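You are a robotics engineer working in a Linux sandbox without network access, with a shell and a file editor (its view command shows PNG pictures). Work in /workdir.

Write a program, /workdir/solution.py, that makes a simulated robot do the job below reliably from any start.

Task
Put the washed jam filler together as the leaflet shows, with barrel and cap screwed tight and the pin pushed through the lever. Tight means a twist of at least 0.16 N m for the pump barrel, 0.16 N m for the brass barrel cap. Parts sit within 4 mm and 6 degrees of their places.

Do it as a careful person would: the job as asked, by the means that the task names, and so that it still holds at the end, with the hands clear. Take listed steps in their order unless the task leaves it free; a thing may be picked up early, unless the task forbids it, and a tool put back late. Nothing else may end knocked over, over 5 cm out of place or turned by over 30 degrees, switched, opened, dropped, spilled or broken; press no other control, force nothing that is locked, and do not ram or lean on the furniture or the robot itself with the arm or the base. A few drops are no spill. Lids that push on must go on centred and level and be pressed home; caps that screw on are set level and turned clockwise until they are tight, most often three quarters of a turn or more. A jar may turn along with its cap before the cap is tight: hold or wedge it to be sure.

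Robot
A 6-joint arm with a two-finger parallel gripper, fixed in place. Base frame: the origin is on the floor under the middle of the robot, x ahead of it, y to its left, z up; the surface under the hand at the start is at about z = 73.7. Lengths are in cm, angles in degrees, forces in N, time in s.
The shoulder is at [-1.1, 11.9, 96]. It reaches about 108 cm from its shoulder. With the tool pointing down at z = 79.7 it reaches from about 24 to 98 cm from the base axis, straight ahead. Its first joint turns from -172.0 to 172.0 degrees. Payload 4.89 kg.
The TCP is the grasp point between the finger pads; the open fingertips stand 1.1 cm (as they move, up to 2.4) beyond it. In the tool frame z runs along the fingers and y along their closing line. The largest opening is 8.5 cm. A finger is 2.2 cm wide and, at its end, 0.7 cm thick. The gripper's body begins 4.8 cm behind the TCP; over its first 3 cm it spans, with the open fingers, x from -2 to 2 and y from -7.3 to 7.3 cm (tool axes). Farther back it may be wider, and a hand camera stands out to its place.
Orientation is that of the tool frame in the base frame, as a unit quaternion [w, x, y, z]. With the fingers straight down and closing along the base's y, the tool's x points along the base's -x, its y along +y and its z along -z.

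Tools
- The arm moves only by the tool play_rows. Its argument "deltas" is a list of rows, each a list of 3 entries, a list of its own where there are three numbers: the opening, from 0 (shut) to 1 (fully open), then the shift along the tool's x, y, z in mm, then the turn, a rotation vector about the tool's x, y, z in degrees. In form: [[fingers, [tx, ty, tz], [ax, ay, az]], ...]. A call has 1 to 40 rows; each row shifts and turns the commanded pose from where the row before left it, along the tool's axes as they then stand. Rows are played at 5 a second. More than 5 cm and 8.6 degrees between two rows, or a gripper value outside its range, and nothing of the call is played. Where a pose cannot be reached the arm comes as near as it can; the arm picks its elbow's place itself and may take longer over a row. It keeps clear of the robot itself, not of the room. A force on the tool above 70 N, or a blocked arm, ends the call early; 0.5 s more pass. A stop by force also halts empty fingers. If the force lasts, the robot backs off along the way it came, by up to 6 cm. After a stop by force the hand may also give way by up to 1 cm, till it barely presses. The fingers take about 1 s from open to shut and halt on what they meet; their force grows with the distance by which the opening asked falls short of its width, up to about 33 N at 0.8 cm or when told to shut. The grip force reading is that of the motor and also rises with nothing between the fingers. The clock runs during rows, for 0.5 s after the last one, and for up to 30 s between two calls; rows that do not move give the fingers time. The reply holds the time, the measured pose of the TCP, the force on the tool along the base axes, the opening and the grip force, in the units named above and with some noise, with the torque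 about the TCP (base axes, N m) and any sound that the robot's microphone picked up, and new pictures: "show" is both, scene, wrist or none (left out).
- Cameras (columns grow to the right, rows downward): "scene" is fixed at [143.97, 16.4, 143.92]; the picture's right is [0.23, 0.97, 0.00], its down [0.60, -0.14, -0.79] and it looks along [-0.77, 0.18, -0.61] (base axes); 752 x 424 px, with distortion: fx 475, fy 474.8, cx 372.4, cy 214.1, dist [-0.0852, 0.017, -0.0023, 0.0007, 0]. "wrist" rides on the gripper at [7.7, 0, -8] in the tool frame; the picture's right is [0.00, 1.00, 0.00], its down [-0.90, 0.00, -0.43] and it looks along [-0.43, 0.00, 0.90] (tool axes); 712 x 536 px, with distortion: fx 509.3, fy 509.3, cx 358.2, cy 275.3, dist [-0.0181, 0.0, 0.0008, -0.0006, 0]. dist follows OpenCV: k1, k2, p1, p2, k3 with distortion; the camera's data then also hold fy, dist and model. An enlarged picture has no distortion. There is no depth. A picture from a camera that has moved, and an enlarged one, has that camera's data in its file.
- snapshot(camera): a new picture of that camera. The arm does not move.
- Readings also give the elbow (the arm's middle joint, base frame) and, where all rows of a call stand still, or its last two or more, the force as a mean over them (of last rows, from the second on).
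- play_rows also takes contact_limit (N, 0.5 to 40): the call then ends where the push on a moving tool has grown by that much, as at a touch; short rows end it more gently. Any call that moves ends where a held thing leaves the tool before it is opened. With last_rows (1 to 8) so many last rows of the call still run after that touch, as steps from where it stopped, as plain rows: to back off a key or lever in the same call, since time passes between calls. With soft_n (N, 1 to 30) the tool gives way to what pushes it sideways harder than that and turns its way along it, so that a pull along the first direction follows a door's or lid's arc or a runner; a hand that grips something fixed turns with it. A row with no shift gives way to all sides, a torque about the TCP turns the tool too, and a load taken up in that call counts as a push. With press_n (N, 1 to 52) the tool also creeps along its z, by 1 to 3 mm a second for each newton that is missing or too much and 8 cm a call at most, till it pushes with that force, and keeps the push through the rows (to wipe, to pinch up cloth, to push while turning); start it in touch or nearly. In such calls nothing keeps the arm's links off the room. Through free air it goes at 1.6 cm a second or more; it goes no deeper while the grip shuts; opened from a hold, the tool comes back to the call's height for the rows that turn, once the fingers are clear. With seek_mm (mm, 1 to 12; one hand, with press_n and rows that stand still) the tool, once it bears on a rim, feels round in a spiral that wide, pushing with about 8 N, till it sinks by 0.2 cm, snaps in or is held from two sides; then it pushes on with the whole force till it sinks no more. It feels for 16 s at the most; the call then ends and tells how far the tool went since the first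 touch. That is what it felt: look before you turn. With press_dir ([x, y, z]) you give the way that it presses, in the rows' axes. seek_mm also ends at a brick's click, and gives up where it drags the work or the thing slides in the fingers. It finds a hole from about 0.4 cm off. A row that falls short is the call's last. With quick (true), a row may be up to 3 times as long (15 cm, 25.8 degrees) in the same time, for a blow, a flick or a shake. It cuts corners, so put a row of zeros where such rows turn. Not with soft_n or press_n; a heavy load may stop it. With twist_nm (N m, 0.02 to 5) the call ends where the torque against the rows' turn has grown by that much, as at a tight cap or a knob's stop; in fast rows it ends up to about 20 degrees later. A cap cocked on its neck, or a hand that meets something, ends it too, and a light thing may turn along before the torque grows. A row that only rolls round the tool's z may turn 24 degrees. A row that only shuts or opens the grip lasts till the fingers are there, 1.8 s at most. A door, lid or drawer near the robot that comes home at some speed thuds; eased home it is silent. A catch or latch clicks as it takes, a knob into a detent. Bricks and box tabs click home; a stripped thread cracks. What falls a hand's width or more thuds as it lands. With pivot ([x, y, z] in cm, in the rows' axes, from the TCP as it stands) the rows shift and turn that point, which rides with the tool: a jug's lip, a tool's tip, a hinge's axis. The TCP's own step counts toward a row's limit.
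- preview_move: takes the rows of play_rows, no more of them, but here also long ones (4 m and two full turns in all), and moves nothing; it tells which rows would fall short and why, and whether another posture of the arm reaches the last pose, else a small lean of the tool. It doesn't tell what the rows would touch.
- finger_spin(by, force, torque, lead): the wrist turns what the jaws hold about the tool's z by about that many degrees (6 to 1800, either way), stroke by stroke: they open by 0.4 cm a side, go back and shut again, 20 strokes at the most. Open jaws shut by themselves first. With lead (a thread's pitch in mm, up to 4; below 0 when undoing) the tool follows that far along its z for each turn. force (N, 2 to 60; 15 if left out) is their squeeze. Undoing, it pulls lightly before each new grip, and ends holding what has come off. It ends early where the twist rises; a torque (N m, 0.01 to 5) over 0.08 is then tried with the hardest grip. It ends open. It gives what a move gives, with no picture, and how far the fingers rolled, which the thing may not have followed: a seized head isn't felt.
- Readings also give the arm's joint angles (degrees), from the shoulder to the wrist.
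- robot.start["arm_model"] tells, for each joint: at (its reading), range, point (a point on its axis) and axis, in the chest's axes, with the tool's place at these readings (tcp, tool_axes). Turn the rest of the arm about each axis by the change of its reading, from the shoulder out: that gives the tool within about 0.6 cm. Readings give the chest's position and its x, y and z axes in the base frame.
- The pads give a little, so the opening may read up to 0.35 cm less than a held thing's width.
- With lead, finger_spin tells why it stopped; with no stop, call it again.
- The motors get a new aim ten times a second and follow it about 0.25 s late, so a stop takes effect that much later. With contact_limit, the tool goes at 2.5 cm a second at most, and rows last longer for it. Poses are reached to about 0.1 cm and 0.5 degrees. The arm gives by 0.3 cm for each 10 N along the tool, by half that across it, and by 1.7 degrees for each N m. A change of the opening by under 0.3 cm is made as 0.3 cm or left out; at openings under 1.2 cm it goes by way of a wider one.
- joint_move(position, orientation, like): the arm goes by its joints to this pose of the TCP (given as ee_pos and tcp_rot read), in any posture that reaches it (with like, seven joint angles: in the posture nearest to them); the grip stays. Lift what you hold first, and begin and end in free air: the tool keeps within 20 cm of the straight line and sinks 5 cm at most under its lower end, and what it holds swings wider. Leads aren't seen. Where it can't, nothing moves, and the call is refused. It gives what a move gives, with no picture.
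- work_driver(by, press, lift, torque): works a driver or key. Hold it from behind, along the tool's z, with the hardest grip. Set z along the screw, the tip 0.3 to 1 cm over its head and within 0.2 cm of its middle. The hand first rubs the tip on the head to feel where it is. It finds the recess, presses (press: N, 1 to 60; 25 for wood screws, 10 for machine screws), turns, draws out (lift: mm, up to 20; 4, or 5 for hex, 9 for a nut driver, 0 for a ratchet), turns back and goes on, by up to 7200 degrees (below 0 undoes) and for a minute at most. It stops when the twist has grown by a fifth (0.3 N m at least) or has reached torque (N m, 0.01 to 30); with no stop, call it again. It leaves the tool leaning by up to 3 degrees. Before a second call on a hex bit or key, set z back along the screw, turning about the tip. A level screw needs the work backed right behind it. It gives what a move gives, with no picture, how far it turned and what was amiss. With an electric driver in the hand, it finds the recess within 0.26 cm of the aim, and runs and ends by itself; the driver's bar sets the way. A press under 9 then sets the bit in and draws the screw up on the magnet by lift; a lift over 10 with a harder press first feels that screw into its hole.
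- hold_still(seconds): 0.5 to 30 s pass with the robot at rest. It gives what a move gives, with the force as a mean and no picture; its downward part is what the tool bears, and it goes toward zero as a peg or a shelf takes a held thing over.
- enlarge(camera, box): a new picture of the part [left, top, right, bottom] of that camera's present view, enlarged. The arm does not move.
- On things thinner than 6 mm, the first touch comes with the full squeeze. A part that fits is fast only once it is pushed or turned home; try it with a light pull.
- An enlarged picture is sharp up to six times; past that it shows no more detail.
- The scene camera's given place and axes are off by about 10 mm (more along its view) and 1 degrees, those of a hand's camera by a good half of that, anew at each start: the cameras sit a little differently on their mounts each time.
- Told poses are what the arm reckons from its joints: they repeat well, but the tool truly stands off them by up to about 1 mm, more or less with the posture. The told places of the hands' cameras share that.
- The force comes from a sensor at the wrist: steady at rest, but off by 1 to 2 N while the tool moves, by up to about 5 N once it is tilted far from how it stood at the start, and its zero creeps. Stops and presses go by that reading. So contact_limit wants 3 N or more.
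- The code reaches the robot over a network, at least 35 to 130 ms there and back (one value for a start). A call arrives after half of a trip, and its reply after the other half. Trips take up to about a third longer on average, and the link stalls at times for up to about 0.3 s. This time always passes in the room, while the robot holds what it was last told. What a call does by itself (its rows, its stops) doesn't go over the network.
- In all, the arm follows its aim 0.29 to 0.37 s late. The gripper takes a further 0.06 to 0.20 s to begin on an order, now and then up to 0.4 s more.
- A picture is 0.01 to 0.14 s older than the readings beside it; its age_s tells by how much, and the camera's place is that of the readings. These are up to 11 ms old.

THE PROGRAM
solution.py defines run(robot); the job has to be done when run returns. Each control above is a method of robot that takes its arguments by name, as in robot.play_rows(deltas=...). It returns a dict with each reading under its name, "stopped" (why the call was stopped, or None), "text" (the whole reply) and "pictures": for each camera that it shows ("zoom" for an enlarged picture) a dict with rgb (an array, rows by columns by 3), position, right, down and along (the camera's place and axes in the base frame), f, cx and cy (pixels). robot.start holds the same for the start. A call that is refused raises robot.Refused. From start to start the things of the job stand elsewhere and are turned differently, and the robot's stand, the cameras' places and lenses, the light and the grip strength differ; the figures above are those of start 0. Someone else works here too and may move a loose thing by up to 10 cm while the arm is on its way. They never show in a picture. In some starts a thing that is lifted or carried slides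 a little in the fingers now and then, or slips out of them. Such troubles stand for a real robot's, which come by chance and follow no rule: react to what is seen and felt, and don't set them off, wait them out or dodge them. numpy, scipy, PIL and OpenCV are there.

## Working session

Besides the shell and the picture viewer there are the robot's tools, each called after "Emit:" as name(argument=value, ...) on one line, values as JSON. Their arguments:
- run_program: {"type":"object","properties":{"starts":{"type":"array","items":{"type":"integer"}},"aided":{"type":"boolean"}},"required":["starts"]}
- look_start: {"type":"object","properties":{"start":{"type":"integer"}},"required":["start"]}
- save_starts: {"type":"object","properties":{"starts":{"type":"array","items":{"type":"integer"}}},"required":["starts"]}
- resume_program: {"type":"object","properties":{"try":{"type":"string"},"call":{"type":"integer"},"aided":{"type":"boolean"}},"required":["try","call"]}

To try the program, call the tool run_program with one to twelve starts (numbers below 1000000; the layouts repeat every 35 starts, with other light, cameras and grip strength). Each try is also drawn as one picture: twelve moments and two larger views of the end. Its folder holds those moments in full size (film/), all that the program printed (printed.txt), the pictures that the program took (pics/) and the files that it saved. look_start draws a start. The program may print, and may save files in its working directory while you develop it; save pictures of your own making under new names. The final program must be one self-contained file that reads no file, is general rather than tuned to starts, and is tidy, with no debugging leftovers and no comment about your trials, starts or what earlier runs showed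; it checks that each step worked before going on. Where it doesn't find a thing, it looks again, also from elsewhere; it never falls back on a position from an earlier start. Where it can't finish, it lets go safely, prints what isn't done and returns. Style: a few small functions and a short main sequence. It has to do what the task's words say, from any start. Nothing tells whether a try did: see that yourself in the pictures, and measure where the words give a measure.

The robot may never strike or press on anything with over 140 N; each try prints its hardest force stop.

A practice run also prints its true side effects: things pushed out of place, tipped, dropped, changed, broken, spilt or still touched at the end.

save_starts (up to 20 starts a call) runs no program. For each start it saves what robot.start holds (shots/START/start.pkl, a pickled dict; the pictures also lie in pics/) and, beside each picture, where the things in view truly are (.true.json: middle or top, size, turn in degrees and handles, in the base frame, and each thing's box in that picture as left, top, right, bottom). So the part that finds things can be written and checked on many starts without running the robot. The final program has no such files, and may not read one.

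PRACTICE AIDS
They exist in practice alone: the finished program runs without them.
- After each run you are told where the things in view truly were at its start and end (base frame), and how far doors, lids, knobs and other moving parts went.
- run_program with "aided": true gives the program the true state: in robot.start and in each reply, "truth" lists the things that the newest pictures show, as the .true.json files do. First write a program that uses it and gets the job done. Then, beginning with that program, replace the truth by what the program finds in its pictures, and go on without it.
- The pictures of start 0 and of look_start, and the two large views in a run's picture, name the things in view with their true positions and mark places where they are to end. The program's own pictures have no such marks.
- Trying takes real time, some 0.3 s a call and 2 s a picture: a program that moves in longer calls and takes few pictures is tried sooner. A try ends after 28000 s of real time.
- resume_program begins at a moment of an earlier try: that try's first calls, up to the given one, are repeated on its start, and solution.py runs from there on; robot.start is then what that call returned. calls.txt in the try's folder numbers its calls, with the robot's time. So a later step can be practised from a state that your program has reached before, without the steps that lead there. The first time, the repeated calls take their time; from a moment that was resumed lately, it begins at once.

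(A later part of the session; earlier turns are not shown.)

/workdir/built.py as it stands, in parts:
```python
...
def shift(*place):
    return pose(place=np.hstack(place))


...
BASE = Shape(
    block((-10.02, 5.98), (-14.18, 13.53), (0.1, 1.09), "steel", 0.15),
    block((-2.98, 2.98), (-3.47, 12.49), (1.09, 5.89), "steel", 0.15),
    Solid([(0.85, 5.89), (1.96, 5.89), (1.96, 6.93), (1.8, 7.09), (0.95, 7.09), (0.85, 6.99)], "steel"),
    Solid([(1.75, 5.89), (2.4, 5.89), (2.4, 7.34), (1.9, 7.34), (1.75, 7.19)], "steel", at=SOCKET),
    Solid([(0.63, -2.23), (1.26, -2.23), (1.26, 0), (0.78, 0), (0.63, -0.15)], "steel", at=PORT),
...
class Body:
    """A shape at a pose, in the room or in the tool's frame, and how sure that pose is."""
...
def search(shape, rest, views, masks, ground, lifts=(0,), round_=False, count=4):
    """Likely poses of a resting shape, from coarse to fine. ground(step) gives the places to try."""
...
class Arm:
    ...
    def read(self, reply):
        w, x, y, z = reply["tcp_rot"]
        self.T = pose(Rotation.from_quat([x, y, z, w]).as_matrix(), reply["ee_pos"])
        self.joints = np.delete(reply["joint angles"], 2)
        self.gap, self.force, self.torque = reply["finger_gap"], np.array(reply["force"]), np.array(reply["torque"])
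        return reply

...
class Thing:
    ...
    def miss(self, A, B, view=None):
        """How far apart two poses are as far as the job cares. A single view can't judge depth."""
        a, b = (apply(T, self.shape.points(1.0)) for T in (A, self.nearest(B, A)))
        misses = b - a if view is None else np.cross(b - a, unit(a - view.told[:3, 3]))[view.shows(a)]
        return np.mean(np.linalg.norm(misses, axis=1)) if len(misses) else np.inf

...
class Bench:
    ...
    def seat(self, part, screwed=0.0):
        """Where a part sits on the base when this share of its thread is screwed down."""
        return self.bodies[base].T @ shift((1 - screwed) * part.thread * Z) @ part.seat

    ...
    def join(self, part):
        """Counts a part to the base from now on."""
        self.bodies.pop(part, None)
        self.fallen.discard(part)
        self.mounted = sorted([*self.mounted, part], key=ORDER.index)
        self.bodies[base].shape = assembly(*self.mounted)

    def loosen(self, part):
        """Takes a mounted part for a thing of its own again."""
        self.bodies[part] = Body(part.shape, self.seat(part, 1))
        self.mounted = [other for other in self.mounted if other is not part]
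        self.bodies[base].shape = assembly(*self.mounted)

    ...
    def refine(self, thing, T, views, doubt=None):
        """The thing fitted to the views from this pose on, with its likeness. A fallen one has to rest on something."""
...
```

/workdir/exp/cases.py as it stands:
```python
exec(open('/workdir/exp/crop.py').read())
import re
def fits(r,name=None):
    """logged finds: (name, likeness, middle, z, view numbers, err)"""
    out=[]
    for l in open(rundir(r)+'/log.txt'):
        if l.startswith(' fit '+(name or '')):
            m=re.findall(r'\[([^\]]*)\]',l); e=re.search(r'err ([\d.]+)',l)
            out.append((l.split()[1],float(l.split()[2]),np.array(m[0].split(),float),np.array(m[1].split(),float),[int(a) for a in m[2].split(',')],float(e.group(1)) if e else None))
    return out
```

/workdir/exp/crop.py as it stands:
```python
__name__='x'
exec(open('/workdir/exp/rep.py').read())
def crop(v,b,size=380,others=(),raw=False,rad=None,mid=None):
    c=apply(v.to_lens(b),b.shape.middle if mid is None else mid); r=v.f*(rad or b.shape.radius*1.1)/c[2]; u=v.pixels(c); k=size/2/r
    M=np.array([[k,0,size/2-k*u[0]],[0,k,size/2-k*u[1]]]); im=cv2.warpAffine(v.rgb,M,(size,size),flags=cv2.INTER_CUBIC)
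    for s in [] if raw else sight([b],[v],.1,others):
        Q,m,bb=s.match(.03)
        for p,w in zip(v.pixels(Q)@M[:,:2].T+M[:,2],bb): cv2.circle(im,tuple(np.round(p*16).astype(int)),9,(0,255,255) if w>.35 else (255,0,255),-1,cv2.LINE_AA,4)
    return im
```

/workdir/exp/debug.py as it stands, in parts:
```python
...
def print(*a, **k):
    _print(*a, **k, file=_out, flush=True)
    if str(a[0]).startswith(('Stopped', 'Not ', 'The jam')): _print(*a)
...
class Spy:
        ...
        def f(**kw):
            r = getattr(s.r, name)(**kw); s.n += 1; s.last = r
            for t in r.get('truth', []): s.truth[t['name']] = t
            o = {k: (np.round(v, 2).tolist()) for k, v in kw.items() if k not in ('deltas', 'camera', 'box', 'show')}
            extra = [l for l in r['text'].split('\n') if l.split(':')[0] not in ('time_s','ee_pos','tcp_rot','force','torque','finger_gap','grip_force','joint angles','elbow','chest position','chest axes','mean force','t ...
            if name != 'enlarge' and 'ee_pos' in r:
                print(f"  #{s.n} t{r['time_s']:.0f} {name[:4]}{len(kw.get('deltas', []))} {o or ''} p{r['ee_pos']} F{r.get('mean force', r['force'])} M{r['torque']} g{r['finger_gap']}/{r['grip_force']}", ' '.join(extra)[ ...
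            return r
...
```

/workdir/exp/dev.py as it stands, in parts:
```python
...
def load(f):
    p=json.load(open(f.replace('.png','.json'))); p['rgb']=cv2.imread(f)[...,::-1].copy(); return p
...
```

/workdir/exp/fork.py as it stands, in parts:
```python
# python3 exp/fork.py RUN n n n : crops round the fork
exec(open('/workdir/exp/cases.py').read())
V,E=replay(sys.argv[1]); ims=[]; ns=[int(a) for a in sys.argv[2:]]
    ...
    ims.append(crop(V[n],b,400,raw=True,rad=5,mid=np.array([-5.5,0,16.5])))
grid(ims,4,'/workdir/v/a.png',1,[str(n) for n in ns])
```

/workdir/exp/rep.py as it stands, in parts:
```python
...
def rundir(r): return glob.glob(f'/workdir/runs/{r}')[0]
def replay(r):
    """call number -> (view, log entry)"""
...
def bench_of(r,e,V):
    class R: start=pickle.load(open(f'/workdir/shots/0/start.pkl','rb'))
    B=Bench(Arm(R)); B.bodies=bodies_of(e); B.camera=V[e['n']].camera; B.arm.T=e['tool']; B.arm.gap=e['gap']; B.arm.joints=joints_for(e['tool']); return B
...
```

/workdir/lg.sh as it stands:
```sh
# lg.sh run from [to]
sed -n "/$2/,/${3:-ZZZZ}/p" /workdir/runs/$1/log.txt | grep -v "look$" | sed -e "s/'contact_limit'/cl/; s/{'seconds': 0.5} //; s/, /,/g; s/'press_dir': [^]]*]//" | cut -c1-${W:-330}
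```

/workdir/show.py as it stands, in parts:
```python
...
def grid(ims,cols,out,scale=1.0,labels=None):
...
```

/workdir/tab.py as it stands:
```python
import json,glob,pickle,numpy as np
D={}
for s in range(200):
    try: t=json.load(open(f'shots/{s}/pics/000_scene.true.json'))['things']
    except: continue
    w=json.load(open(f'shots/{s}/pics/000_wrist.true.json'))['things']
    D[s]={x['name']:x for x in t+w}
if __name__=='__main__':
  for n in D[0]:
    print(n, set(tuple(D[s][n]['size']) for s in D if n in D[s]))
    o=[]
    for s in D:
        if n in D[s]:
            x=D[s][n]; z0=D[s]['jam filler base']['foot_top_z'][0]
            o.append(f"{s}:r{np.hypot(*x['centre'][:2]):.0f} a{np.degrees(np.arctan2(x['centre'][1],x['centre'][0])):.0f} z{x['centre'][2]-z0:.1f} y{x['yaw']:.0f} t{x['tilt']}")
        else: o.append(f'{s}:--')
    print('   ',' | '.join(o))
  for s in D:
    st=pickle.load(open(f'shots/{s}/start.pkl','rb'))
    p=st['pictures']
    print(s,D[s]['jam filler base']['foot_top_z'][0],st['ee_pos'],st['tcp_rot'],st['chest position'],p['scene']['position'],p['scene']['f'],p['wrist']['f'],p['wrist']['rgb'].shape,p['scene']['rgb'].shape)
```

```bash
cd /workdir && d=$(ls -dt runs/*/ | head -1); echo $d; cut -c1-300 $d/log.txt | sed 's/the force on the tool changed by as much.*//' | grep "PROBE\|SEEK\|{"
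```

```text
runs/027_start97/
PROBE -0.24
  #3 t1033 play11 {'contact_limit': 3} p[26.5, 80.66, 96.04] F[-0.3, -0.9, -0.2] M[0.09, -0.02, 0.04] g1.0/25.8 stopped in row 7: 
PROBE -0.18
  #6 t1038 play11 {'contact_limit': 3} p[26.51, 80.68, 95.97] F[0.7, -0.9, -0.3] M[0.06, -0.05, 0.04] g1.0/25.9 stopped in row 8: 
PROBE -0.12
  #9 t1043 play11 {'contact_limit': 3} p[26.47, 80.77, 95.36] F[-0.5, -0.7, -0.6] M[0.07, 0.0, 0.05] g1.0/26.0 
PROBE -0.06
  #12 t1048 play11 {'contact_limit': 3} p[26.46, 80.79, 95.99] F[-0.7, -0.6, -0.6] M[0.05, -0.02, 0.06] g1.0/25.9 stopped in row 7: 
PROBE 0
  #15 t1052 play11 {'contact_limit': 3} p[26.5, 80.81, 95.98] F[-0.2, -1.2, -0.3] M[0.12, -0.15, 0.06] g1.0/26.3 stopped in row 8: 
PROBE 0.06
  #18 t1057 play11 {'contact_limit': 3} p[26.53, 80.85, 95.9] F[-0.5, -0.4, -0.1] M[0.01, -0.09, 0.02] g1.0/25.8 stopped in row 8: 
PROBE 0.12
  #21 t1061 play11 {'contact_limit': 3} p[26.47, 81.01, 95.97] F[0.4, -0.7, 0.1] M[0.04, -0.02, 0.04] g1.0/26.0 stopped in row 8: 
PROBE 0.18
  #24 t1066 play11 {'contact_limit': 3} p[26.56, 80.96, 95.94] F[-0.4, -0.4, 0.5] M[0.0, -0.09, 0.04] g1.0/25.5 stopped in row 8: 
SEEK 3 -0.3
  #27 t1070 play16 {'contact_limit': 3} p[26.52, 80.56, 95.89] F[-0.6, -1.2, -0.7] M[0.14, -0.12, 0.08] g1.0/25.8 stopped in row 7: 
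  #28 t1077 play8 {'press_n': 3, 'press_dir': [0.24, 0.0, 0.97], 'seek_mm': 3} p[26.4, 80.64, 93.98] F[-0.28, -0.73, 0.32] M[0.1, -0.09, 0.05] g1.0/25.5 the tool went since the first touch: [-0.13, 0.06, -1.88] stopped in row 8: it sank and bears again, or is held from two sides; the commanded pose 
SEEK 3 0.15
  #31 t1082 play16 {'contact_limit': 3} p[26.51, 80.97, 95.69] F[-0.5, -0.8, -0.8] M[0.09, -0.05, 0.05] g1.0/26.0 stopped in row 8: 
  #32 t1090 play8 {'press_n': 3, 'press_dir': [0.24, 0.0, 0.97], 'seek_mm': 3} p[26.44, 80.75, 93.85] F[-0.15, -1.06, 0.66] M[0.03, 0.01, 0.06] g1.0/25.8 the tool went since the first touch: [-0.1, -0.21, -1.73] stopped in row 8: it sank and bears again, or is held from two sides; the commanded pose
SEEK 4 -0.3
  #35 t1096 play15 {'contact_limit': 3} p[26.51, 80.54, 95.27] F[-0.4, -0.8, -2.1] M[0.07, -0.03, 0.06] g1.0/26.1 stopped in row 10: 
  #36 t1101 play8 {'press_n': 4, 'press_dir': [0.24, 0.0, 0.97], 'seek_mm': 3} p[26.57, 80.53, 93.83] F[0.13, -0.8, 0.82] M[0.0, 0.07, 0.02] g1.0/25.1 the tool went since the first touch: [0.08, -0.05, -1.31] stopped in row 8: it sank and bears again, or is held from two sides; the commanded pose is
SEEK 4 0.15
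  #39 t1107 play15 {'contact_limit': 3} p[26.5, 81.02, 94.89] F[0.0, -1.1, -0.1] M[0.11, -0.15, 0.05] g1.0/26.0 stopped in row 11: 
  #40 t1113 play8 {'press_n': 4, 'press_dir': [0.24, 0.01, 0.97], 'seek_mm': 3} p[26.32, 80.87, 93.73] F[0.08, -1.01, 1.02] M[0.17, -0.01, 0.06] g1.0/25.3 the tool went since the first touch: [-0.18, -0.16, -1.13] stopped in row 8: it sank and bears again, or is held from two sides; the commanded po
```

```bash
cd /workdir && grep "#28 " runs/027_start97/log.txt | cut -c200-; grep -n "^379\|^ *379" -A3 runs/023_start21/calls.txt | cut -c1-300; cat > exp/fork2.py <<'EOF'
exec(open('/workdir/exp/cases.py').read())
ims=[];L=[]
for r,ns in (('023_start21',(356,358,360,374,385,387,389)),('023_start20',(393,395,397,411,422))):
  V,E=replay(r)
  for n in ns:
    b=Body(BASE,E[n]['bodies']['base'])
    ims.append(crop(V[n],b,400,raw=True,rad=3.5,mid=np.array([-1,0,16.5]))); L.append(str(n))
grid(ims,4,'/workdir/v/a.png',1,L)
EOF
python3 exp/fork2.py
```

```text
.06, -1.88] stopped in row 8: it sank and bears again, or is held from two sides; the commanded pose is now the measured one
379:379 904.0 s play_rows
380-380 905.1 s play_rows
381-381 907.0 s play_rows
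382-382 909.4 s play_rows
```

View /workdir/v/a.png

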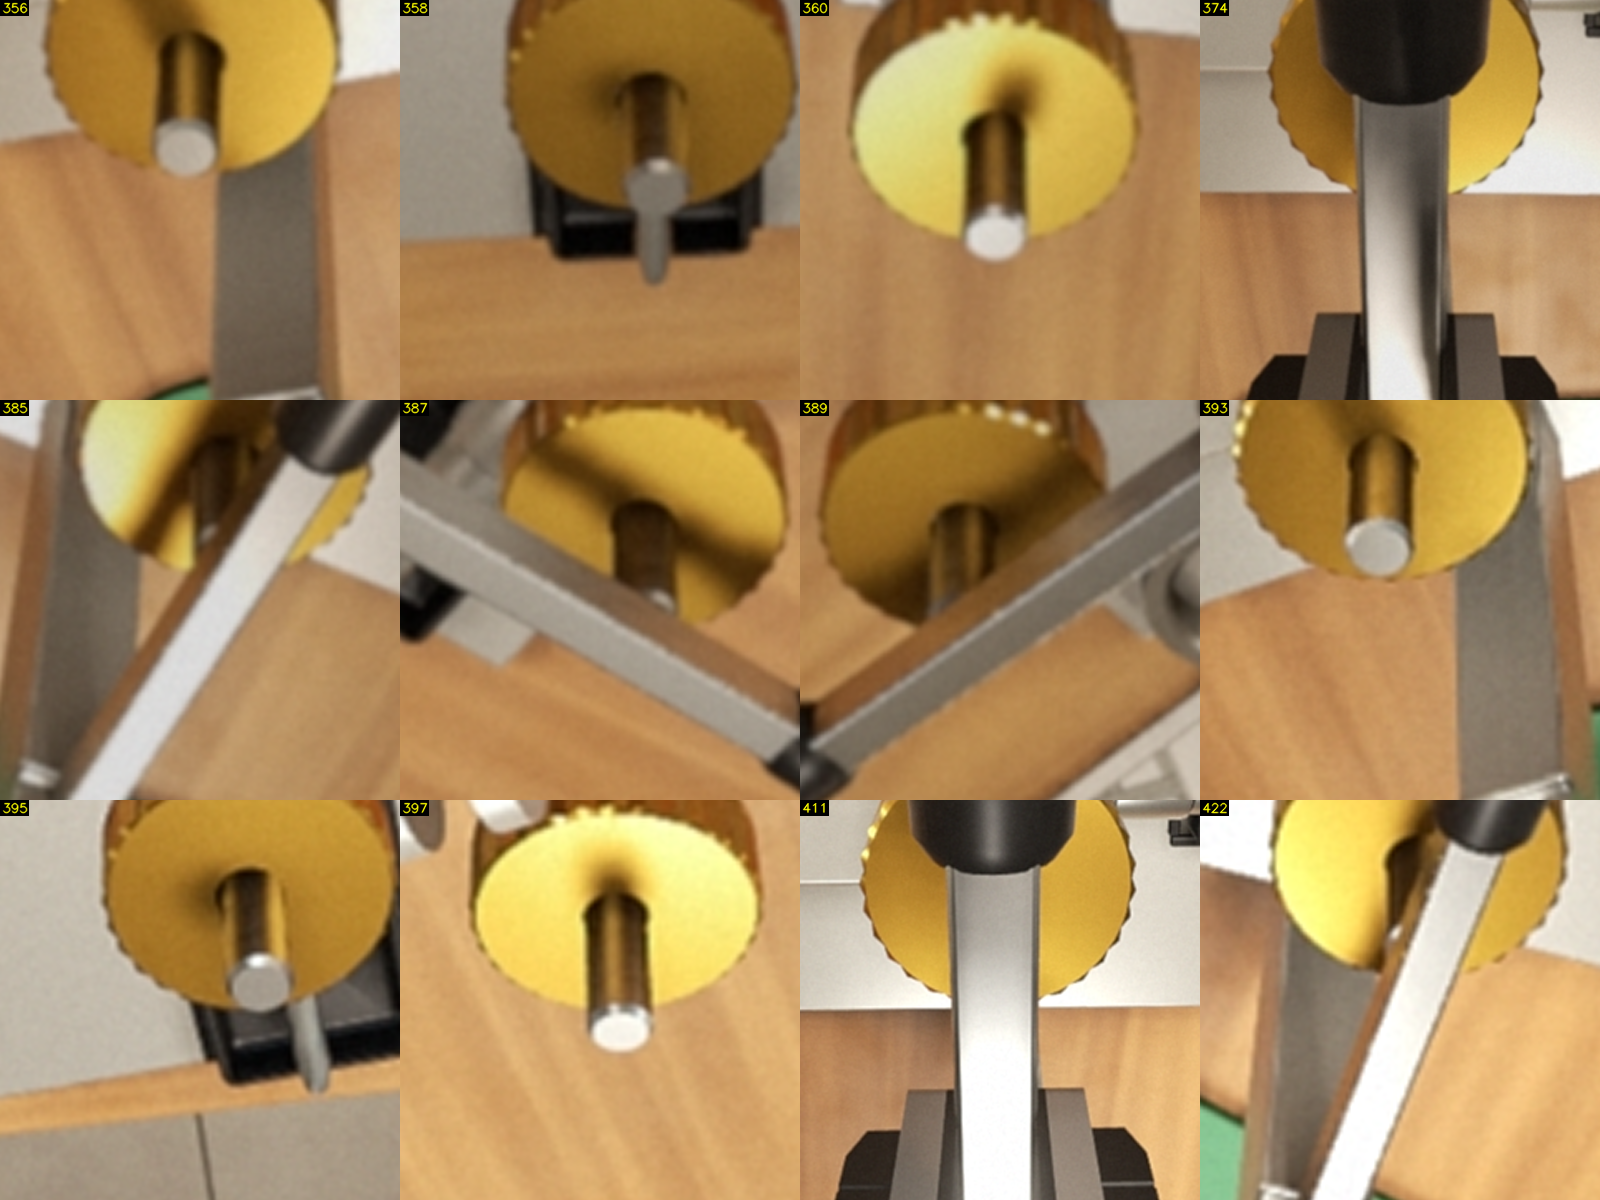

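```bash
cd /workdir && cat > exp/ins.py <<'EOF'
# python3 exp/ins.py part runs... : the insertion's steps, as distance short of the seat
import sys,re,glob,numpy as np
part=sys.argv[1]; OUT=dict(lever=2.2,piston=2.3,spring=2,valve=1.2,pin=3.05,nozzle=2.2,hopper=1.4,lid=.7,pan=.4,cap=4.6,barrel=4.8)[part]
for pat in sys.argv[2:]:
  for d in sorted(glob.glob(f'runs/{pat}_start*')):
    L=open(d+'/log.txt').read().split('\n'); cur=None; o=None; plan=''
    for l in L:
        if l.startswith('=='): cur=l.split()[1]
        if cur!=part: continue
        if l.startswith(' plan') and 'NONE' not in l: plan=re.findall(r'tilt \d+',l)[1]+' '+re.findall(r'\[[^\]]*\]',l)[-1]
        if l.startswith('   held'): held=l.split(' loose')[0].split(' SLID')[0]
        if l.startswith('   base'): o=[]; p0=None; continue
        m=re.search(r' p\[([^\]]*)\] F\[([^\]]*)\] M\[([^\]]*)\] g([\d.]+)/([\d.]+)',l)
        if o is not None and m:
            p,F=[np.array(m.group(k).split(','),float) for k in (1,2)]
            if '{' not in l: print(d[5:],plan,g,' '.join(o)); o=None; continue
            g=m.group(5)
            if p0 is None: p0,F0=p,F; continue
            o.append(('S' if 'seek' in l else 'P' if 'press' in l else '!' if 'stopped' in l else '')+f'{OUT+.4-np.linalg.norm(p-p0):.2f}/{np.linalg.norm(F-F0):.0f}N')
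EOF
python3 exp/ins.py lever 019 020 023 025 | head -50; python3 exp/ins.py piston 023;  python3 exp/ins.py spring 023; grep -h "review" runs/023_start2[01]/log.txt | grep "piston\|spring\|valve"
```

```text
019_start11 tilt 0 [-2.04  0.    6.2 ] 22.8 -0.06/4N
020_start14 tilt 14 [-2.24  0.    6.26] 38.1 !1.75/1N P0.83/4N !0.36/2N S0.14/8N 0.11/2N
020_start37 tilt 28 [-2.28  0.    5.87] 23.4 0.01/0N
020_start38 tilt 14 [-2.24  0.    6.26] 22.5 -0.26/1N
020_start39 tilt 0 [-2.04  0.    6.2 ] 24.7 !0.15/1N
020_start40 tilt 0 [-2.04  0.    6.2 ] 36.8 !0.79/2N P-0.55/3N -0.18/1N
020_start45 tilt 0 [-1.79  0.    4.6 ] 35.2 !0.18/2N
020_start47 tilt 0 [-2.04  0.    6.2 ] 35.8 !0.05/2N
020_start49 tilt 14 [-2.24  0.    6.26] 40.9 !1.72/1N P1.54/5N !0.31/1N S0.07/7N 0.07/3N
020_start51 tilt 14 [-1.99  0.    5.7 ] 40.7 !0.15/1N
020_start53 tilt 0 [-2.04  0.    6.2 ] 29.8 !2.14/1N P1.73/5N !0.43/2N S0.07/7N !0.07/2N
020_start54 tilt 28 [-2.03  0.    5.7 ] 44.0 -0.04/4N
023_start20 tilt 0 [-2.04  0.    6.2 ] 23.7 !0.44/1N P0.38/8N !0.38/2N S-0.11/7N !-0.13/2N
023_start21 tilt 0 [-2.04  0.    6.2 ] 23.6 !0.38/1N P0.37/7N !0.37/0N S-0.07/7N 0.11/2N
023_start22 tilt 0 [-2.04  0.    6.2 ] 31.8 !1.75/1N P-0.10/3N -0.10/5N
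023_start23 tilt 28 [-2.28  0.    5.87] 27.8 !0.09/1N
023_start24 tilt 0 [-2.04  0.    6.2 ] 23.4 !-0.07/1N
023_start25 tilt 14 [-1.99  0.    5.7 ] 24.0 !-0.04/2N
023_start26 tilt 0 [-2.04  0.    6.2 ] 41.1 !1.90/2N P1.83/6N !1.78/2N S-0.07/6N 0.08/0N
023_start27 tilt 28 [-2.03  0.    9.7 ] 41.7 !1.85/1N P1.05/4N !1.03/1N S-0.41/5N 0.08/1N
023_start27 tilt 14 [-1.99  0.    5.7 ] 41.5 !1.66/1N P1.08/6N !1.05/1N S-0.33/7N -0.31/3N
025_start117 tilt 0 [-2.04  0.    6.2 ] 42.0 !1.82/0N P1.49/5N -0.05/4N
025_start46 tilt 0 [-2.04  0.    6.2 ] 40.7 !0.07/1N
025_start62 tilt 14 [-1.99  0.    9.7 ] 22.5 -0.07/4N
025_start97 tilt 14 [-1.99  0.    9.7 ] 25.8 -0.03/4N
023_start20 tilt 0 [-0.    0.    5.74] 23.7 -0.07/4N
023_start21 tilt 0 [-0.    0.    5.74] 24.1 -0.02/5N
023_start22 tilt 0 [-0.    0.    5.74] 31.8 !-0.05/2N
023_start23 tilt 0 [-0.    0.    5.74] 27.9 0.07/5N
023_start24 tilt 0 [-0.    0.    5.74] 24.2 !-0.06/1N
023_start25 tilt 0 [-0.    0.    5.74] 23.9 !-0.06/1N
023_start26 tilt 0 [-0.    0.    5.74] 41.4 !0.02/1N
023_start27 tilt 0 [-0.    0.    5.74] 41.5 -0.00/3N
023_start20 tilt 0 [-0.    0.    3.49] 23.6 -0.05/4N
023_start21 tilt 0 [-0.    0.    3.49] 24.0 !0.17/1N
023_start22 tilt 0 [-0.    0.    3.49] 31.4 0.02/3N
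023_start23 tilt 0 [-0.    0.    3.49] 28.0 !0.03/1N
023_start24 tilt 0 [-0.    0.    3.49] 23.6 !0.04/0N
023_start25 tilt 0 [-0.    0.    3.49] 23.4 0.01/5N
023_start26 tilt 12 [0.27 0.   3.46] 40.2 !-0.09/1N
023_start27 tilt 12 [-0.27  0.    3.46] 42.1 -0.05/2N
 review [163, 165, 167] base 0.77/0.05 pan 0.73/0.21 nozzle 0.65/0.14 valve 0.78/0.05
 review [188, 190, 192] base 0.78/0.04 pan 0.72/0.15 nozzle 0.66/0.11 spring 0.73/0.09
 review [314, 316, 318] base 0.77/0.04 pan 0.72/0.15 nozzle 0.61/0.14 piston 0.61/0.04
 review [109, 111, 113] base 0.75/0.07 pan 0.60/0.24 nozzle 0.66/0.14 valve 0.73/0.08
 review [134, 136, 138] base 0.73/0.09 pan 0.61/0.21 nozzle 0.67/0.16 spring 0.72/0.11
 review [275, 277, 279] base 0.77/0.07 pan 0.60/0.21 nozzle 0.64/0.15 piston 0.54/0.04
```

```bash
cd /workdir && python3 - <<'EOF'
import pickle
for r in ('020_start14','020_start49','020_start53','020_start47'):
    L=pickle.load(open(f'runs/{r}/log.pkl','rb')); last=None; print(r)
    for e in L:
        t=e['truth']
        if e['part'] in('cap','lever','pin','hopper'):
            s=(e['part'],t['white piston']['foot_top_z'],t['white piston']['centre'][:2],t['pump lever']['centre'],t['pump lever']['tilt'])
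            if s!=last: print('  ',e['n'],s)
            last=s
EOF
W=190 ./lg.sh 020_start53 "== lever" "== pin" | grep "{" | tail -n 7;  W=190 ./lg.sh 020_start49 "== lever" "== pin" | grep "{" | tail -n 7; python3 -c "
from tab import D
for s in (20,21,18,14): print(s, D[s]['jam filler base']['yaw'])"
```

```text
020_start14
   276 ('cap', [84.9, 90.5], [29.3, 77.0], [70.7, 75.1, 75.4], 3)
   358 ('lever', [84.9, 90.5], [29.3, 77.0], [70.7, 75.1, 75.4], 3)
   387 ('lever', [84.9, 90.5], [29.3, 77.0], [70.7, 75.2, 78.3], 16)
   390 ('lever', [84.9, 90.5], [29.3, 77.0], [29.7, 77.0, 94.5], 1)
   399 ('lever', [84.9, 90.5], [29.4, 77.1], [29.6, 77.2, 91.1], 0)
   408 ('pin', [84.9, 90.5], [29.4, 77.1], [29.6, 77.2, 91.1], 0)
   539 ('hopper', [84.9, 90.5], [29.4, 77.1], [29.6, 77.2, 91.1], 0)
020_start49
   280 ('cap', [85.3, 91.0], [29.3, 77.1], [70.7, 75.1, 75.8], 3)
   374 ('lever', [85.3, 91.0], [29.3, 77.1], [70.7, 75.1, 75.8], 3)
   403 ('lever', [85.3, 91.0], [29.3, 77.1], [70.7, 75.1, 78.8], 17)
   405 ('lever', [85.3, 91.0], [29.3, 77.1], [29.7, 77.2, 95.2], 1)
   414 ('lever', [85.3, 91.0], [29.3, 77.1], [29.6, 76.8, 91.6], 0)
   423 ('pin', [85.3, 91.0], [29.3, 77.1], [29.6, 76.8, 91.6], 0)
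020_start53
   317 ('cap', [85.5, 91.2], [29.6, 65.5], [68.5, 61.7, 75.5], 90)
   334 ('cap', [85.5, 91.2], [29.6, 65.6], [68.5, 61.7, 75.5], 90)
   405 ('lever', [85.5, 91.2], [29.6, 65.6], [68.5, 61.7, 75.5], 90)
   415 ('lever', [85.5, 91.2], [29.6, 65.6], [68.6, 61.7, 78.5], 89)
   417 ('lever', [85.5, 91.2], [29.6, 65.6], [75.8, 34.9, 78.9], 92)
   424 ('lever', [85.5, 91.2], [29.6, 65.6], [75.9, 34.9, 75.5], 90)
   436 ('lever', [85.5, 91.2], [29.6, 65.6], [75.9, 33.4, 75.7], 179)
   446 ('lever', [85.5, 91.2], [29.6, 65.6], [75.9, 33.3, 78.7], 179)
   448 ('lever', [85.5, 91.2], [29.6, 65.6], [29.9, 65.9, 94.9], 180)
   457 ('lever', [85.5, 91.2], [29.6, 65.6], [29.5, 65.7, 91.8], 180)
   466 ('pin', [85.5, 91.2], [29.6, 65.6], [29.5, 65.7, 91.8], 180)
   489 ('pin', [85.5, 91.2], [29.6, 65.6], [29.7, 65.5, 91.8], 180)
   498 ('hopper', [85.5, 91.2], [29.6, 65.6], [29.7, 65.5, 91.8], 180)
020_start47
   277 ('cap', [84.5, 90.2], [32.6, 65.0], [69.6, 78.1, 75.0], 92)
   294 ('cap', [84.5, 90.2], [32.6, 65.1], [69.6, 78.1, 75.0], 92)
   362 ('lever', [84.5, 90.2], [32.6, 65.1], [69.6, 78.1, 75.0], 92)
   391 ('lever', [84.5, 90.2], [32.6, 65.1], [69.6, 78.1, 78.0], 100)
   393 ('lever', [84.5, 90.2], [32.6, 65.1], [14.4, 75.5, 77.9], 89)
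   400 ('lever', [84.5, 90.2], [32.6, 65.1], [14.5, 75.4, 74.5], 89)
   412 ('lever', [84.5, 90.2], [32.6, 65.1], [16.1, 75.5, 74.7], 179)
   422 ('lever', [84.5, 90.2], [32.6, 65.1], [16.1, 75.4, 77.7], 179)
   424 ('lever', [84.5, 90.2], [32.6, 65.1], [32.9, 65.1, 94.0], 179)
   429 ('lever', [84.5, 90.2], [32.6, 65.1], [39.7, 77.0, 75.6], 178)
   438 ('pin', [84.5, 90.2], [32.6, 65.1], [39.7, 77.0, 75.6], 178)
   499 ('hopper', [84.5, 90.2], [32.6, 65.1], [39.7, 77.0, 75.6], 178)
  #445 t1144 play8 {cl: 15} p[77.0,33.33,80.75] F[0.5,0.9,-1.7] M[-0.11,0.03,0.01] g0.99/29.8 
  #449 t1156 play3 {cl: 5} p[30.8,65.31,96.61] F[0.5,1.0,-1.0] M[-0.16,0.08,0.04] g0.99/29.8 
  #450 t1158 play15 {cl: 5} p[30.87,65.33,96.16] F[0.4,0.3,-0.1] M[-0.08,-0.05,0.02] g0.99/29.9 stopped in row 5: the force on the tool changed by as much as was asked; the commanded pose no
  #451 t1161 play8 {'press_n': 8,} p[30.84,65.33,95.74] F[0.83,0.36,3.66] M[-0.18,-0.18,0.0] g0.99/30.3 
  #452 t1164 play11 {cl: 5} p[30.85,65.31,94.44] F[0.4,1.0,0.7] M[-0.13,0.03,0.03] g0.99/30.2 stopped in row 11: the force on the tool changed by as much as was asked; the commanded pose now
  #453 t1181 play8 {'press_n': 8,,'seek_mm': 3} p[30.45,65.48,94.11] F[-0.66,1.1,6.26] M[0.0,0.26,0.23] g0.99/29.8 the tool went since the first touch: [-0.39,0.18,-0.32]
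  #454 t1183 play3 {cl: 5} p[30.48,65.48,94.11] F[0.1,0.7,0.8] M[-0.01,0.07,0.04] g0.99/29.8 stopped in row 3: the force on the tool changed by as much as was asked; the commanded pose now l
  #402 t1054 play8 {cl: 15} p[71.43,74.03,80.95] F[0.9,0.7,-0.2] M[-0.17,0.14,-0.03] g0.99/41.2 
  #406 t1066 play3 {cl: 5} p[30.56,77.05,96.75] F[0.7,1.3,0.3] M[-0.2,0.09,-0.03] g0.99/40.7 
  #407 t1068 play16 {cl: 5} p[30.54,77.07,95.87] F[-0.2,1.6,1.3] M[-0.24,-0.1,-0.05] g0.99/40.9 stopped in row 8: the force on the tool changed by as much as was asked; the commanded pose no
  #408 t1071 play8 {'press_n': 8,} p[30.54,77.11,95.69] F[0.97,1.98,5.28] M[-0.24,-0.34,-0.04] g0.99/41.0 
  #409 t1074 play10 {cl: 5} p[30.48,77.07,94.46] F[0.3,1.2,1.7] M[-0.21,-0.08,-0.03] g0.99/40.3 stopped in row 10: the force on the tool changed by as much as was asked; the commanded pose n
  #410 t1085 play8 {'press_n': 8,,'seek_mm': 3} p[30.46,76.89,94.23] F[-1.05,1.64,7.2] M[-0.25,0.03,-0.24] g0.99/40.2 the tool went since the first touch: [-0.01,-0.19,-0.2] stopped in row 8
  #411 t1086 play3 {cl: 5} p[30.46,76.89,94.23] F[0.7,-1.1,1.0] M[-0.33,0.08,-0.29] g0.99/40.9 
20 142.0
21 133.0
18 173.0
14 -178.0
```

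```bash
cd /workdir && cat > exp/review2.py <<'EOF'
# likeness of seated parts against axial start offsets, in recorded reviews
exec(open('/workdir/exp/cases.py').read())
for r in sys.argv[1:]:
    V,E=replay(r)
    for l in open(rundir(r)+'/log.txt'):
        if not l.startswith(' review'): continue
        ns=eval(re.findall(r'\[[^\]]*\]',l)[0]); e=E[ns[0]]
        if ns[0]>560 and '97' in r: break
        B=bench_of(r,e,V); views=[V[n] for n in ns]
        for p in e['mounted']: B.join(globals()[p])
        if not B.mounted: continue
        seen=B.refine(base,B.bodies[base].T,views); o=[]
        for part in [p for p in B.mounted if p is B.mounted[-1] or p is lever or p in (nozzle,pin,pan) and B.mounted[-1] is lid]:
            B.loosen(part); seat=seen.T@part.seat
            F=[B.refine(part,seat@shift(0,0,s),views,(.3,.3,.3,2,2,2)) for s in (0,-.7,.7,-1.4,1.4,-2.1,2.1)]
            F=[(f.likeness,part.miss(seat,f.T)) for f in F]
            near=max([f for f in F if f[1]<.4],default=(0,0)); far=max([f for f in F if f[1]>=.4],default=(0,0))
            o.append(f"{part.name} {F[0][0]:.2f}/{F[0][1]:.2f} n{near[0]:.2f}/{near[1]:.2f} f{far[0]:.2f}/{far[1]:.1f}"+' <<<'*int(far[0]>near[0]-.02))
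            B.join(part)
        print(r[4:],ns[0],' | '.join(o),flush=True)
        for n in ns: del V[n]
EOF
export OMP_NUM_THREADS=1 OPENBLAS_NUM_THREADS=1; (python3 exp/review2.py 025_start97 025_start46 023_start20 023_start21 023_start22 023_start26 > /tmp/a.txt 2>&1 & python3 exp/review2.py 025_start62 025_start117 023_start23 023_start24 023_start25 023_start27 > /tmp/b.txt 2>&1; wait); cat /tmp/a.txt /tmp/b.txt | wc -l; grep -h "start97\|<<<" /tmp/a.txt /tmp/b.txt; cat /tmp/a.txt /tmp/b.txt | grep -o "lever [^|]*" | sort | awk 'NR%4==1'
```

```text
151
start97 58 drip pan 0.69/0.25 n0.69/0.26 f0.47/1.4
start97 176 nozzle 0.60/0.15 n0.61/0.28 f0.47/2.2
start97 201 valve 0.75/0.09 n0.76/0.07 f0.32/1.4
start97 226 spring 0.79/0.19 n0.79/0.21 f0.62/0.6
start97 344 barrel 0.81/0.10 n0.82/0.07 f0.46/1.0
start97 369 piston 0.59/0.06 n0.59/0.06 f0.36/0.9
start97 450 cap 0.85/0.09 n0.85/0.09 f0.34/1.7
start97 475 lever 0.57/0.19 n0.57/0.19 f0.79/1.4 <<<
start97 522 lever 0.63/0.17 n0.63/0.15 f0.82/1.4 <<< | pin 0.67/0.10 n0.67/0.10 f0.18/1.5
start97 548 lever 0.75/1.14 n0.59/0.36 f0.85/1.4 <<< | hopper 0.94/0.11 n0.94/0.11 f0.32/0.9
start27 395 lever 0.24/0.46 n0.00/0.00 f0.29/1.0 <<<
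start27 559 lever 0.81/0.40 n0.81/0.40 f0.81/0.4 <<<
lever 0.24/0.46 n0.00/0.00 f0.29/1.0 <<<
lever 0.75/0.34 n0.75/0.35 f0.71/0.5
lever 0.77/0.08 n0.77/0.08 f0.58/1.1
lever 0.79/0.09 n0.82/0.09 f0.56/0.8 
lever 0.81/0.07 n0.81/0.07 f0.54/1.5 
lever 0.81/0.40 n0.81/0.40 f0.81/0.4 <<<
lever 0.82/0.10 n0.83/0.10 f0.56/1.2
lever 0.83/0.05 n0.83/0.05 f0.56/1.0 
lever 0.83/0.08 n0.83/0.07 f0.65/0.7 
lever 0.83/0.11 n0.83/0.11 f0.58/1.1 
lever 0.84/0.07 n0.84/0.08 f0.61/0.8 
lever 0.84/0.34 n0.84/0.34 f0.54/1.0
lever 0.85/0.05 n0.85/0.05 f0.54/1.6 
lever 0.85/0.09 n0.85/0.09 f0.64/0.8 
lever 0.85/0.38 n0.85/0.38 f0.65/0.4
lever 0.86/0.36 n0.87/0.40 f0.59/1.6
```

```bash
cd /workdir && grep -v " look$\|play" runs/025_start46/log.txt | sed -n 1,45p | cut -c1-170; echo; W=170 ./lg.sh 025_start97 "== nozzle" "== valve" | grep -v play
```

```text
 fit base 0.79 [23.89 65.23 82.75] z[-0.01 -0.    1.  ] [3, 5, 7, 9, 11, 13, 15, 17, 19, 21]   [] 8s
 fit leaflet 0.68 [-5.06 35.5  86.95] z[-0.01 -0.    1.  ] [3, 5, 7, 9, 11, 13, 15, 17, 19, 21]   [] 3s
   base 0.84 moved [-0.12  0.02  0.08]
   base 0.84 moved [-1.12  0.02  0.08]
   base 0.84 moved [-0.12 -0.98  0.08]
   base 0.84 moved [0.88 0.02 0.08]
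   base 0.85 moved [-0.12  1.03  0.08]
   base 0.74 moved [-0.24  0.08  0.17]
   base 0.74 moved [-1.24  0.08  0.17]
   base 0.65 moved [-0.21 -0.93  0.22]
   base 0.74 moved [0.76 0.08 0.17]
   base 0.73 moved [-0.24  1.08  0.17]
   base 0.80 moved [-0.22 -0.17  0.1 ]
   base 0.80 moved [-1.22 -0.17  0.09]
   base 0.79 moved [-0.22 -1.17  0.1 ]
   base 0.80 moved [ 0.78 -0.17  0.1 ]
   base 0.80 moved [-0.22  0.83  0.1 ]
   base 0.83 moved [-0.34 -0.11  0.16]
   base 0.83 moved [-1.34 -0.11  0.15]
   base 0.83 moved [-0.34 -1.1   0.16]
   base 0.83 moved [ 0.66 -0.1   0.16]
   base 0.83 moved [-0.34  0.89  0.15]
   base 0.79 moved [-0.22 -0.11  0.16]
   base 0.78 moved [-1.21 -0.12  0.16]
   base 0.78 moved [-0.21 -1.12  0.16]
   base 0.79 moved [ 0.78 -0.12  0.16]
   base 0.78 moved [-0.21  0.88  0.16]
 camera [ 0.01  0.32 -0.08] [ 0.32  0.37 -0.12] hand [-0.08 -0.02 -0.04] base [21.72 64.79 73.71] z[ 0. -0.  1.] x[-1.   -0.04  0.  ] [0.81, 0.74, 0.79, 0.83, 0.77]
 fit rack 0.81 [51.   72.86 75.04] z[-0.   -0.01  1.  ] [3, 5, 7, 9, 11, 13, 15, 17, 19, 21]   [] 4s
 fit hopper 0.84 [35.61 37.05 79.59] z[ 0. -0.  1.] [3, 5, 7, 9, 11, 13, 15, 17, 19, 21]   [0.13] 3s
 fit stand 0.90 [41.68 54.6  74.32] z[-0. -0.  1.] [3, 5, 7, 9, 11, 13, 15, 17, 19, 21]   [0.06] 1s
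 fit lid 0.92 [61.77 39.87 75.35] z[0. 0. 1.] [3, 5, 7, 9, 11, 13, 15, 17, 19, 21]   [0.14] 1s
 fit cap 0.83 [-15.39  76.21  74.5 ] z[-0.  0.  1.] [3, 5, 7, 9, 11, 13, 15, 17, 19, 21]   [0.13, 0.12] 1s
 fit pan 0.83 [ 8.29 60.84 74.48] z[-0.   -0.01  1.  ] [3, 5, 7, 9, 11, 13, 15, 17, 19, 21]   [] 3s
 fit valve 0.86 [ 0.78 73.23 75.3 ] z[-0. -0.  1.] [3, 5, 7, 9, 11, 13, 15, 17, 19, 21]   [0.09] 1s
 fit lever 0.90 [56.41 63.9  74.54] z[1.   0.09 0.01] [3, 5, 7, 9, 11, 13, 15, 17, 19, 21]   [] 4s
 fit pin 0.76 [49.02 82.98 74.34] z[-0.95 -0.31  0.05] [3, 5, 7, 9, 11, 13, 15, 17, 19, 21]   [] 2s
 fit piston 0.90 [-3.36 61.48 76.45] z[-0.  0.  1.] [3, 5, 7, 9, 11, 13, 15, 17, 19, 21]   [0.25] 2s
 fit barrel 0.27 [-13.57  84.87  76.12] z[ 1.    0.04 -0.  ] [3, 5, 7, 9, 11, 13, 15, 17, 19, 21]   [0.19] 2s
 fit nozzle 0.28 [-12.15  51.31  76.37] z[ 0.7  -0.69  0.18] [3, 5, 7, 9, 11, 13, 15, 17, 19, 21]   [] 2s
 fit spring 0.19 [84.58 74.69 75.51] z[-0. -0.  1.] [3, 5, 7, 9, 11, 13, 15, 17, 19, 21]   [0.17] 1s
 fit nozzle 0.33 [-12.23  51.18  77.26] z[-0.72  0.69 -0.02] [39, 41]   [0.17] 1s
 fit nozzle 0.28 [-12.16  51.15  77.29] z[-0.71  0.71 -0.02] [43, 45, 47]   [] 1s
 fit nozzle 0.21 [-12.96  53.03  76.84] z[ 0.68 -0.73 -0.04] [49, 51, 53]   [] 1s
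 fit nozzle 0.16 [20.82 61.82 78.14] z[-0.15 -0.74 -0.66] [55, 57, 59] sifted  [np.float64(0.14), np.float64(0.08)] 7s

== nozzle after call 62
 fit nozzle 0.29 [-4.67 99.34 75.42] z[-1.    0.01 -0.04] [64,66]   [0.21,0.19] 1s
 fit nozzle 0.29 [-5.29 98.64 76.25] z[-0.98  0.11 -0.18] [68,70,72]   [0.28] 1s
 fit nozzle 0.26 [-2.37 99.1  75.62] z[ 0.99  0.09 -0.15] [74,76,78]   [np.float64(0.21)] 1s
 fit nozzle 0.11 [27.95 80.96 79.  ] z[-0.1   0.6   0.79] [80,82,84] sifted  [np.float64(0.07),np.float64(0.06)] 6s
 fit nozzle 0.25 [ 3.11 98.66 76.17] z[ 1.   -0.04 -0.02] [86,88]   [np.float64(0.24)] 1s
 fit nozzle 0.24 [ 2.94 99.19 75.5 ] z[-0.98  0.1  -0.17] [90,92,94]   [np.float64(0.14)] 1s
 fit nozzle 0.28 [ 8.25 99.13 75.48] z[-0.99  0.05 -0.09] [96,98]   [np.float64(0.25)] 1s
 fit nozzle 0.29 [22.12 98.25 76.37] z[-1.   -0.08  0.05] [100,102,104]   [np.float64(0.19)] 1s
 fit nozzle 0.25 [17.11 99.04 75.57] z[ 1.    0.02 -0.08] [106,108,110,112,114,116,118,120,122,124]   [np.float64(0.1)] 2s
 fit nozzle 0.25 [19.41 98.59 76.1 ] z[-0.97 -0.15  0.17] [126,128]   [np.float64(0.19)] 1s
 fit nozzle 0.30 [22.06 99.4  76.08] z[-0.99 -0.1   0.13] [130,132,134]   [] 1s
 fit nozzle 0.65 [49.67 79.3  76.93] z[-0.91  0.41  0.05] [136,138,140,142,144,146,148,150,152,154]   [np.float64(0.34)] 3s
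 fit nozzle 0.71 [49.78 79.43 76.69] z[-0.91  0.42  0.  ] [156,158]   [np.float64(0.17)] 1s
 plan 2.6s cost 2.0 open 4.3 tilt 17 q[  47.   66.   42.  113.   74. -108.] cost 1.9 open 4.3 tilt 14 q[ 65.  61.  50. 124.  84. -23.] [-2.01  0.    3.17] 
 fit nozzle 0.80 [49.75 79.45 76.69] z[-0.91  0.42  0.  ] [161] True 
 fit nozzle 0.89 [49.73 79.44 76.73] z[-0.91  0.42  0.  ] [163] True 
   held 0.96 [-0.07 -0.06 -0.04] [-0.  -0.1 -0.1] loose 0.81 [-0.09 -0.06 -0.03] [-0.  -0.1 -0.1] 0.3s
   held 0.92 [ 0.01  0.02 -0.02] [-0.  -0.  -0.1] loose 0.77 [ 0.03  0.02 -0.04] [-0.   0.1 -0.1] 0.3s
   base 0.72 moved [0.03 0.01 0.06]
 review [176,178,180] base 0.81/0.08 pan 0.61/0.16 nozzle 0.60/0.15
== valve after call 180
```

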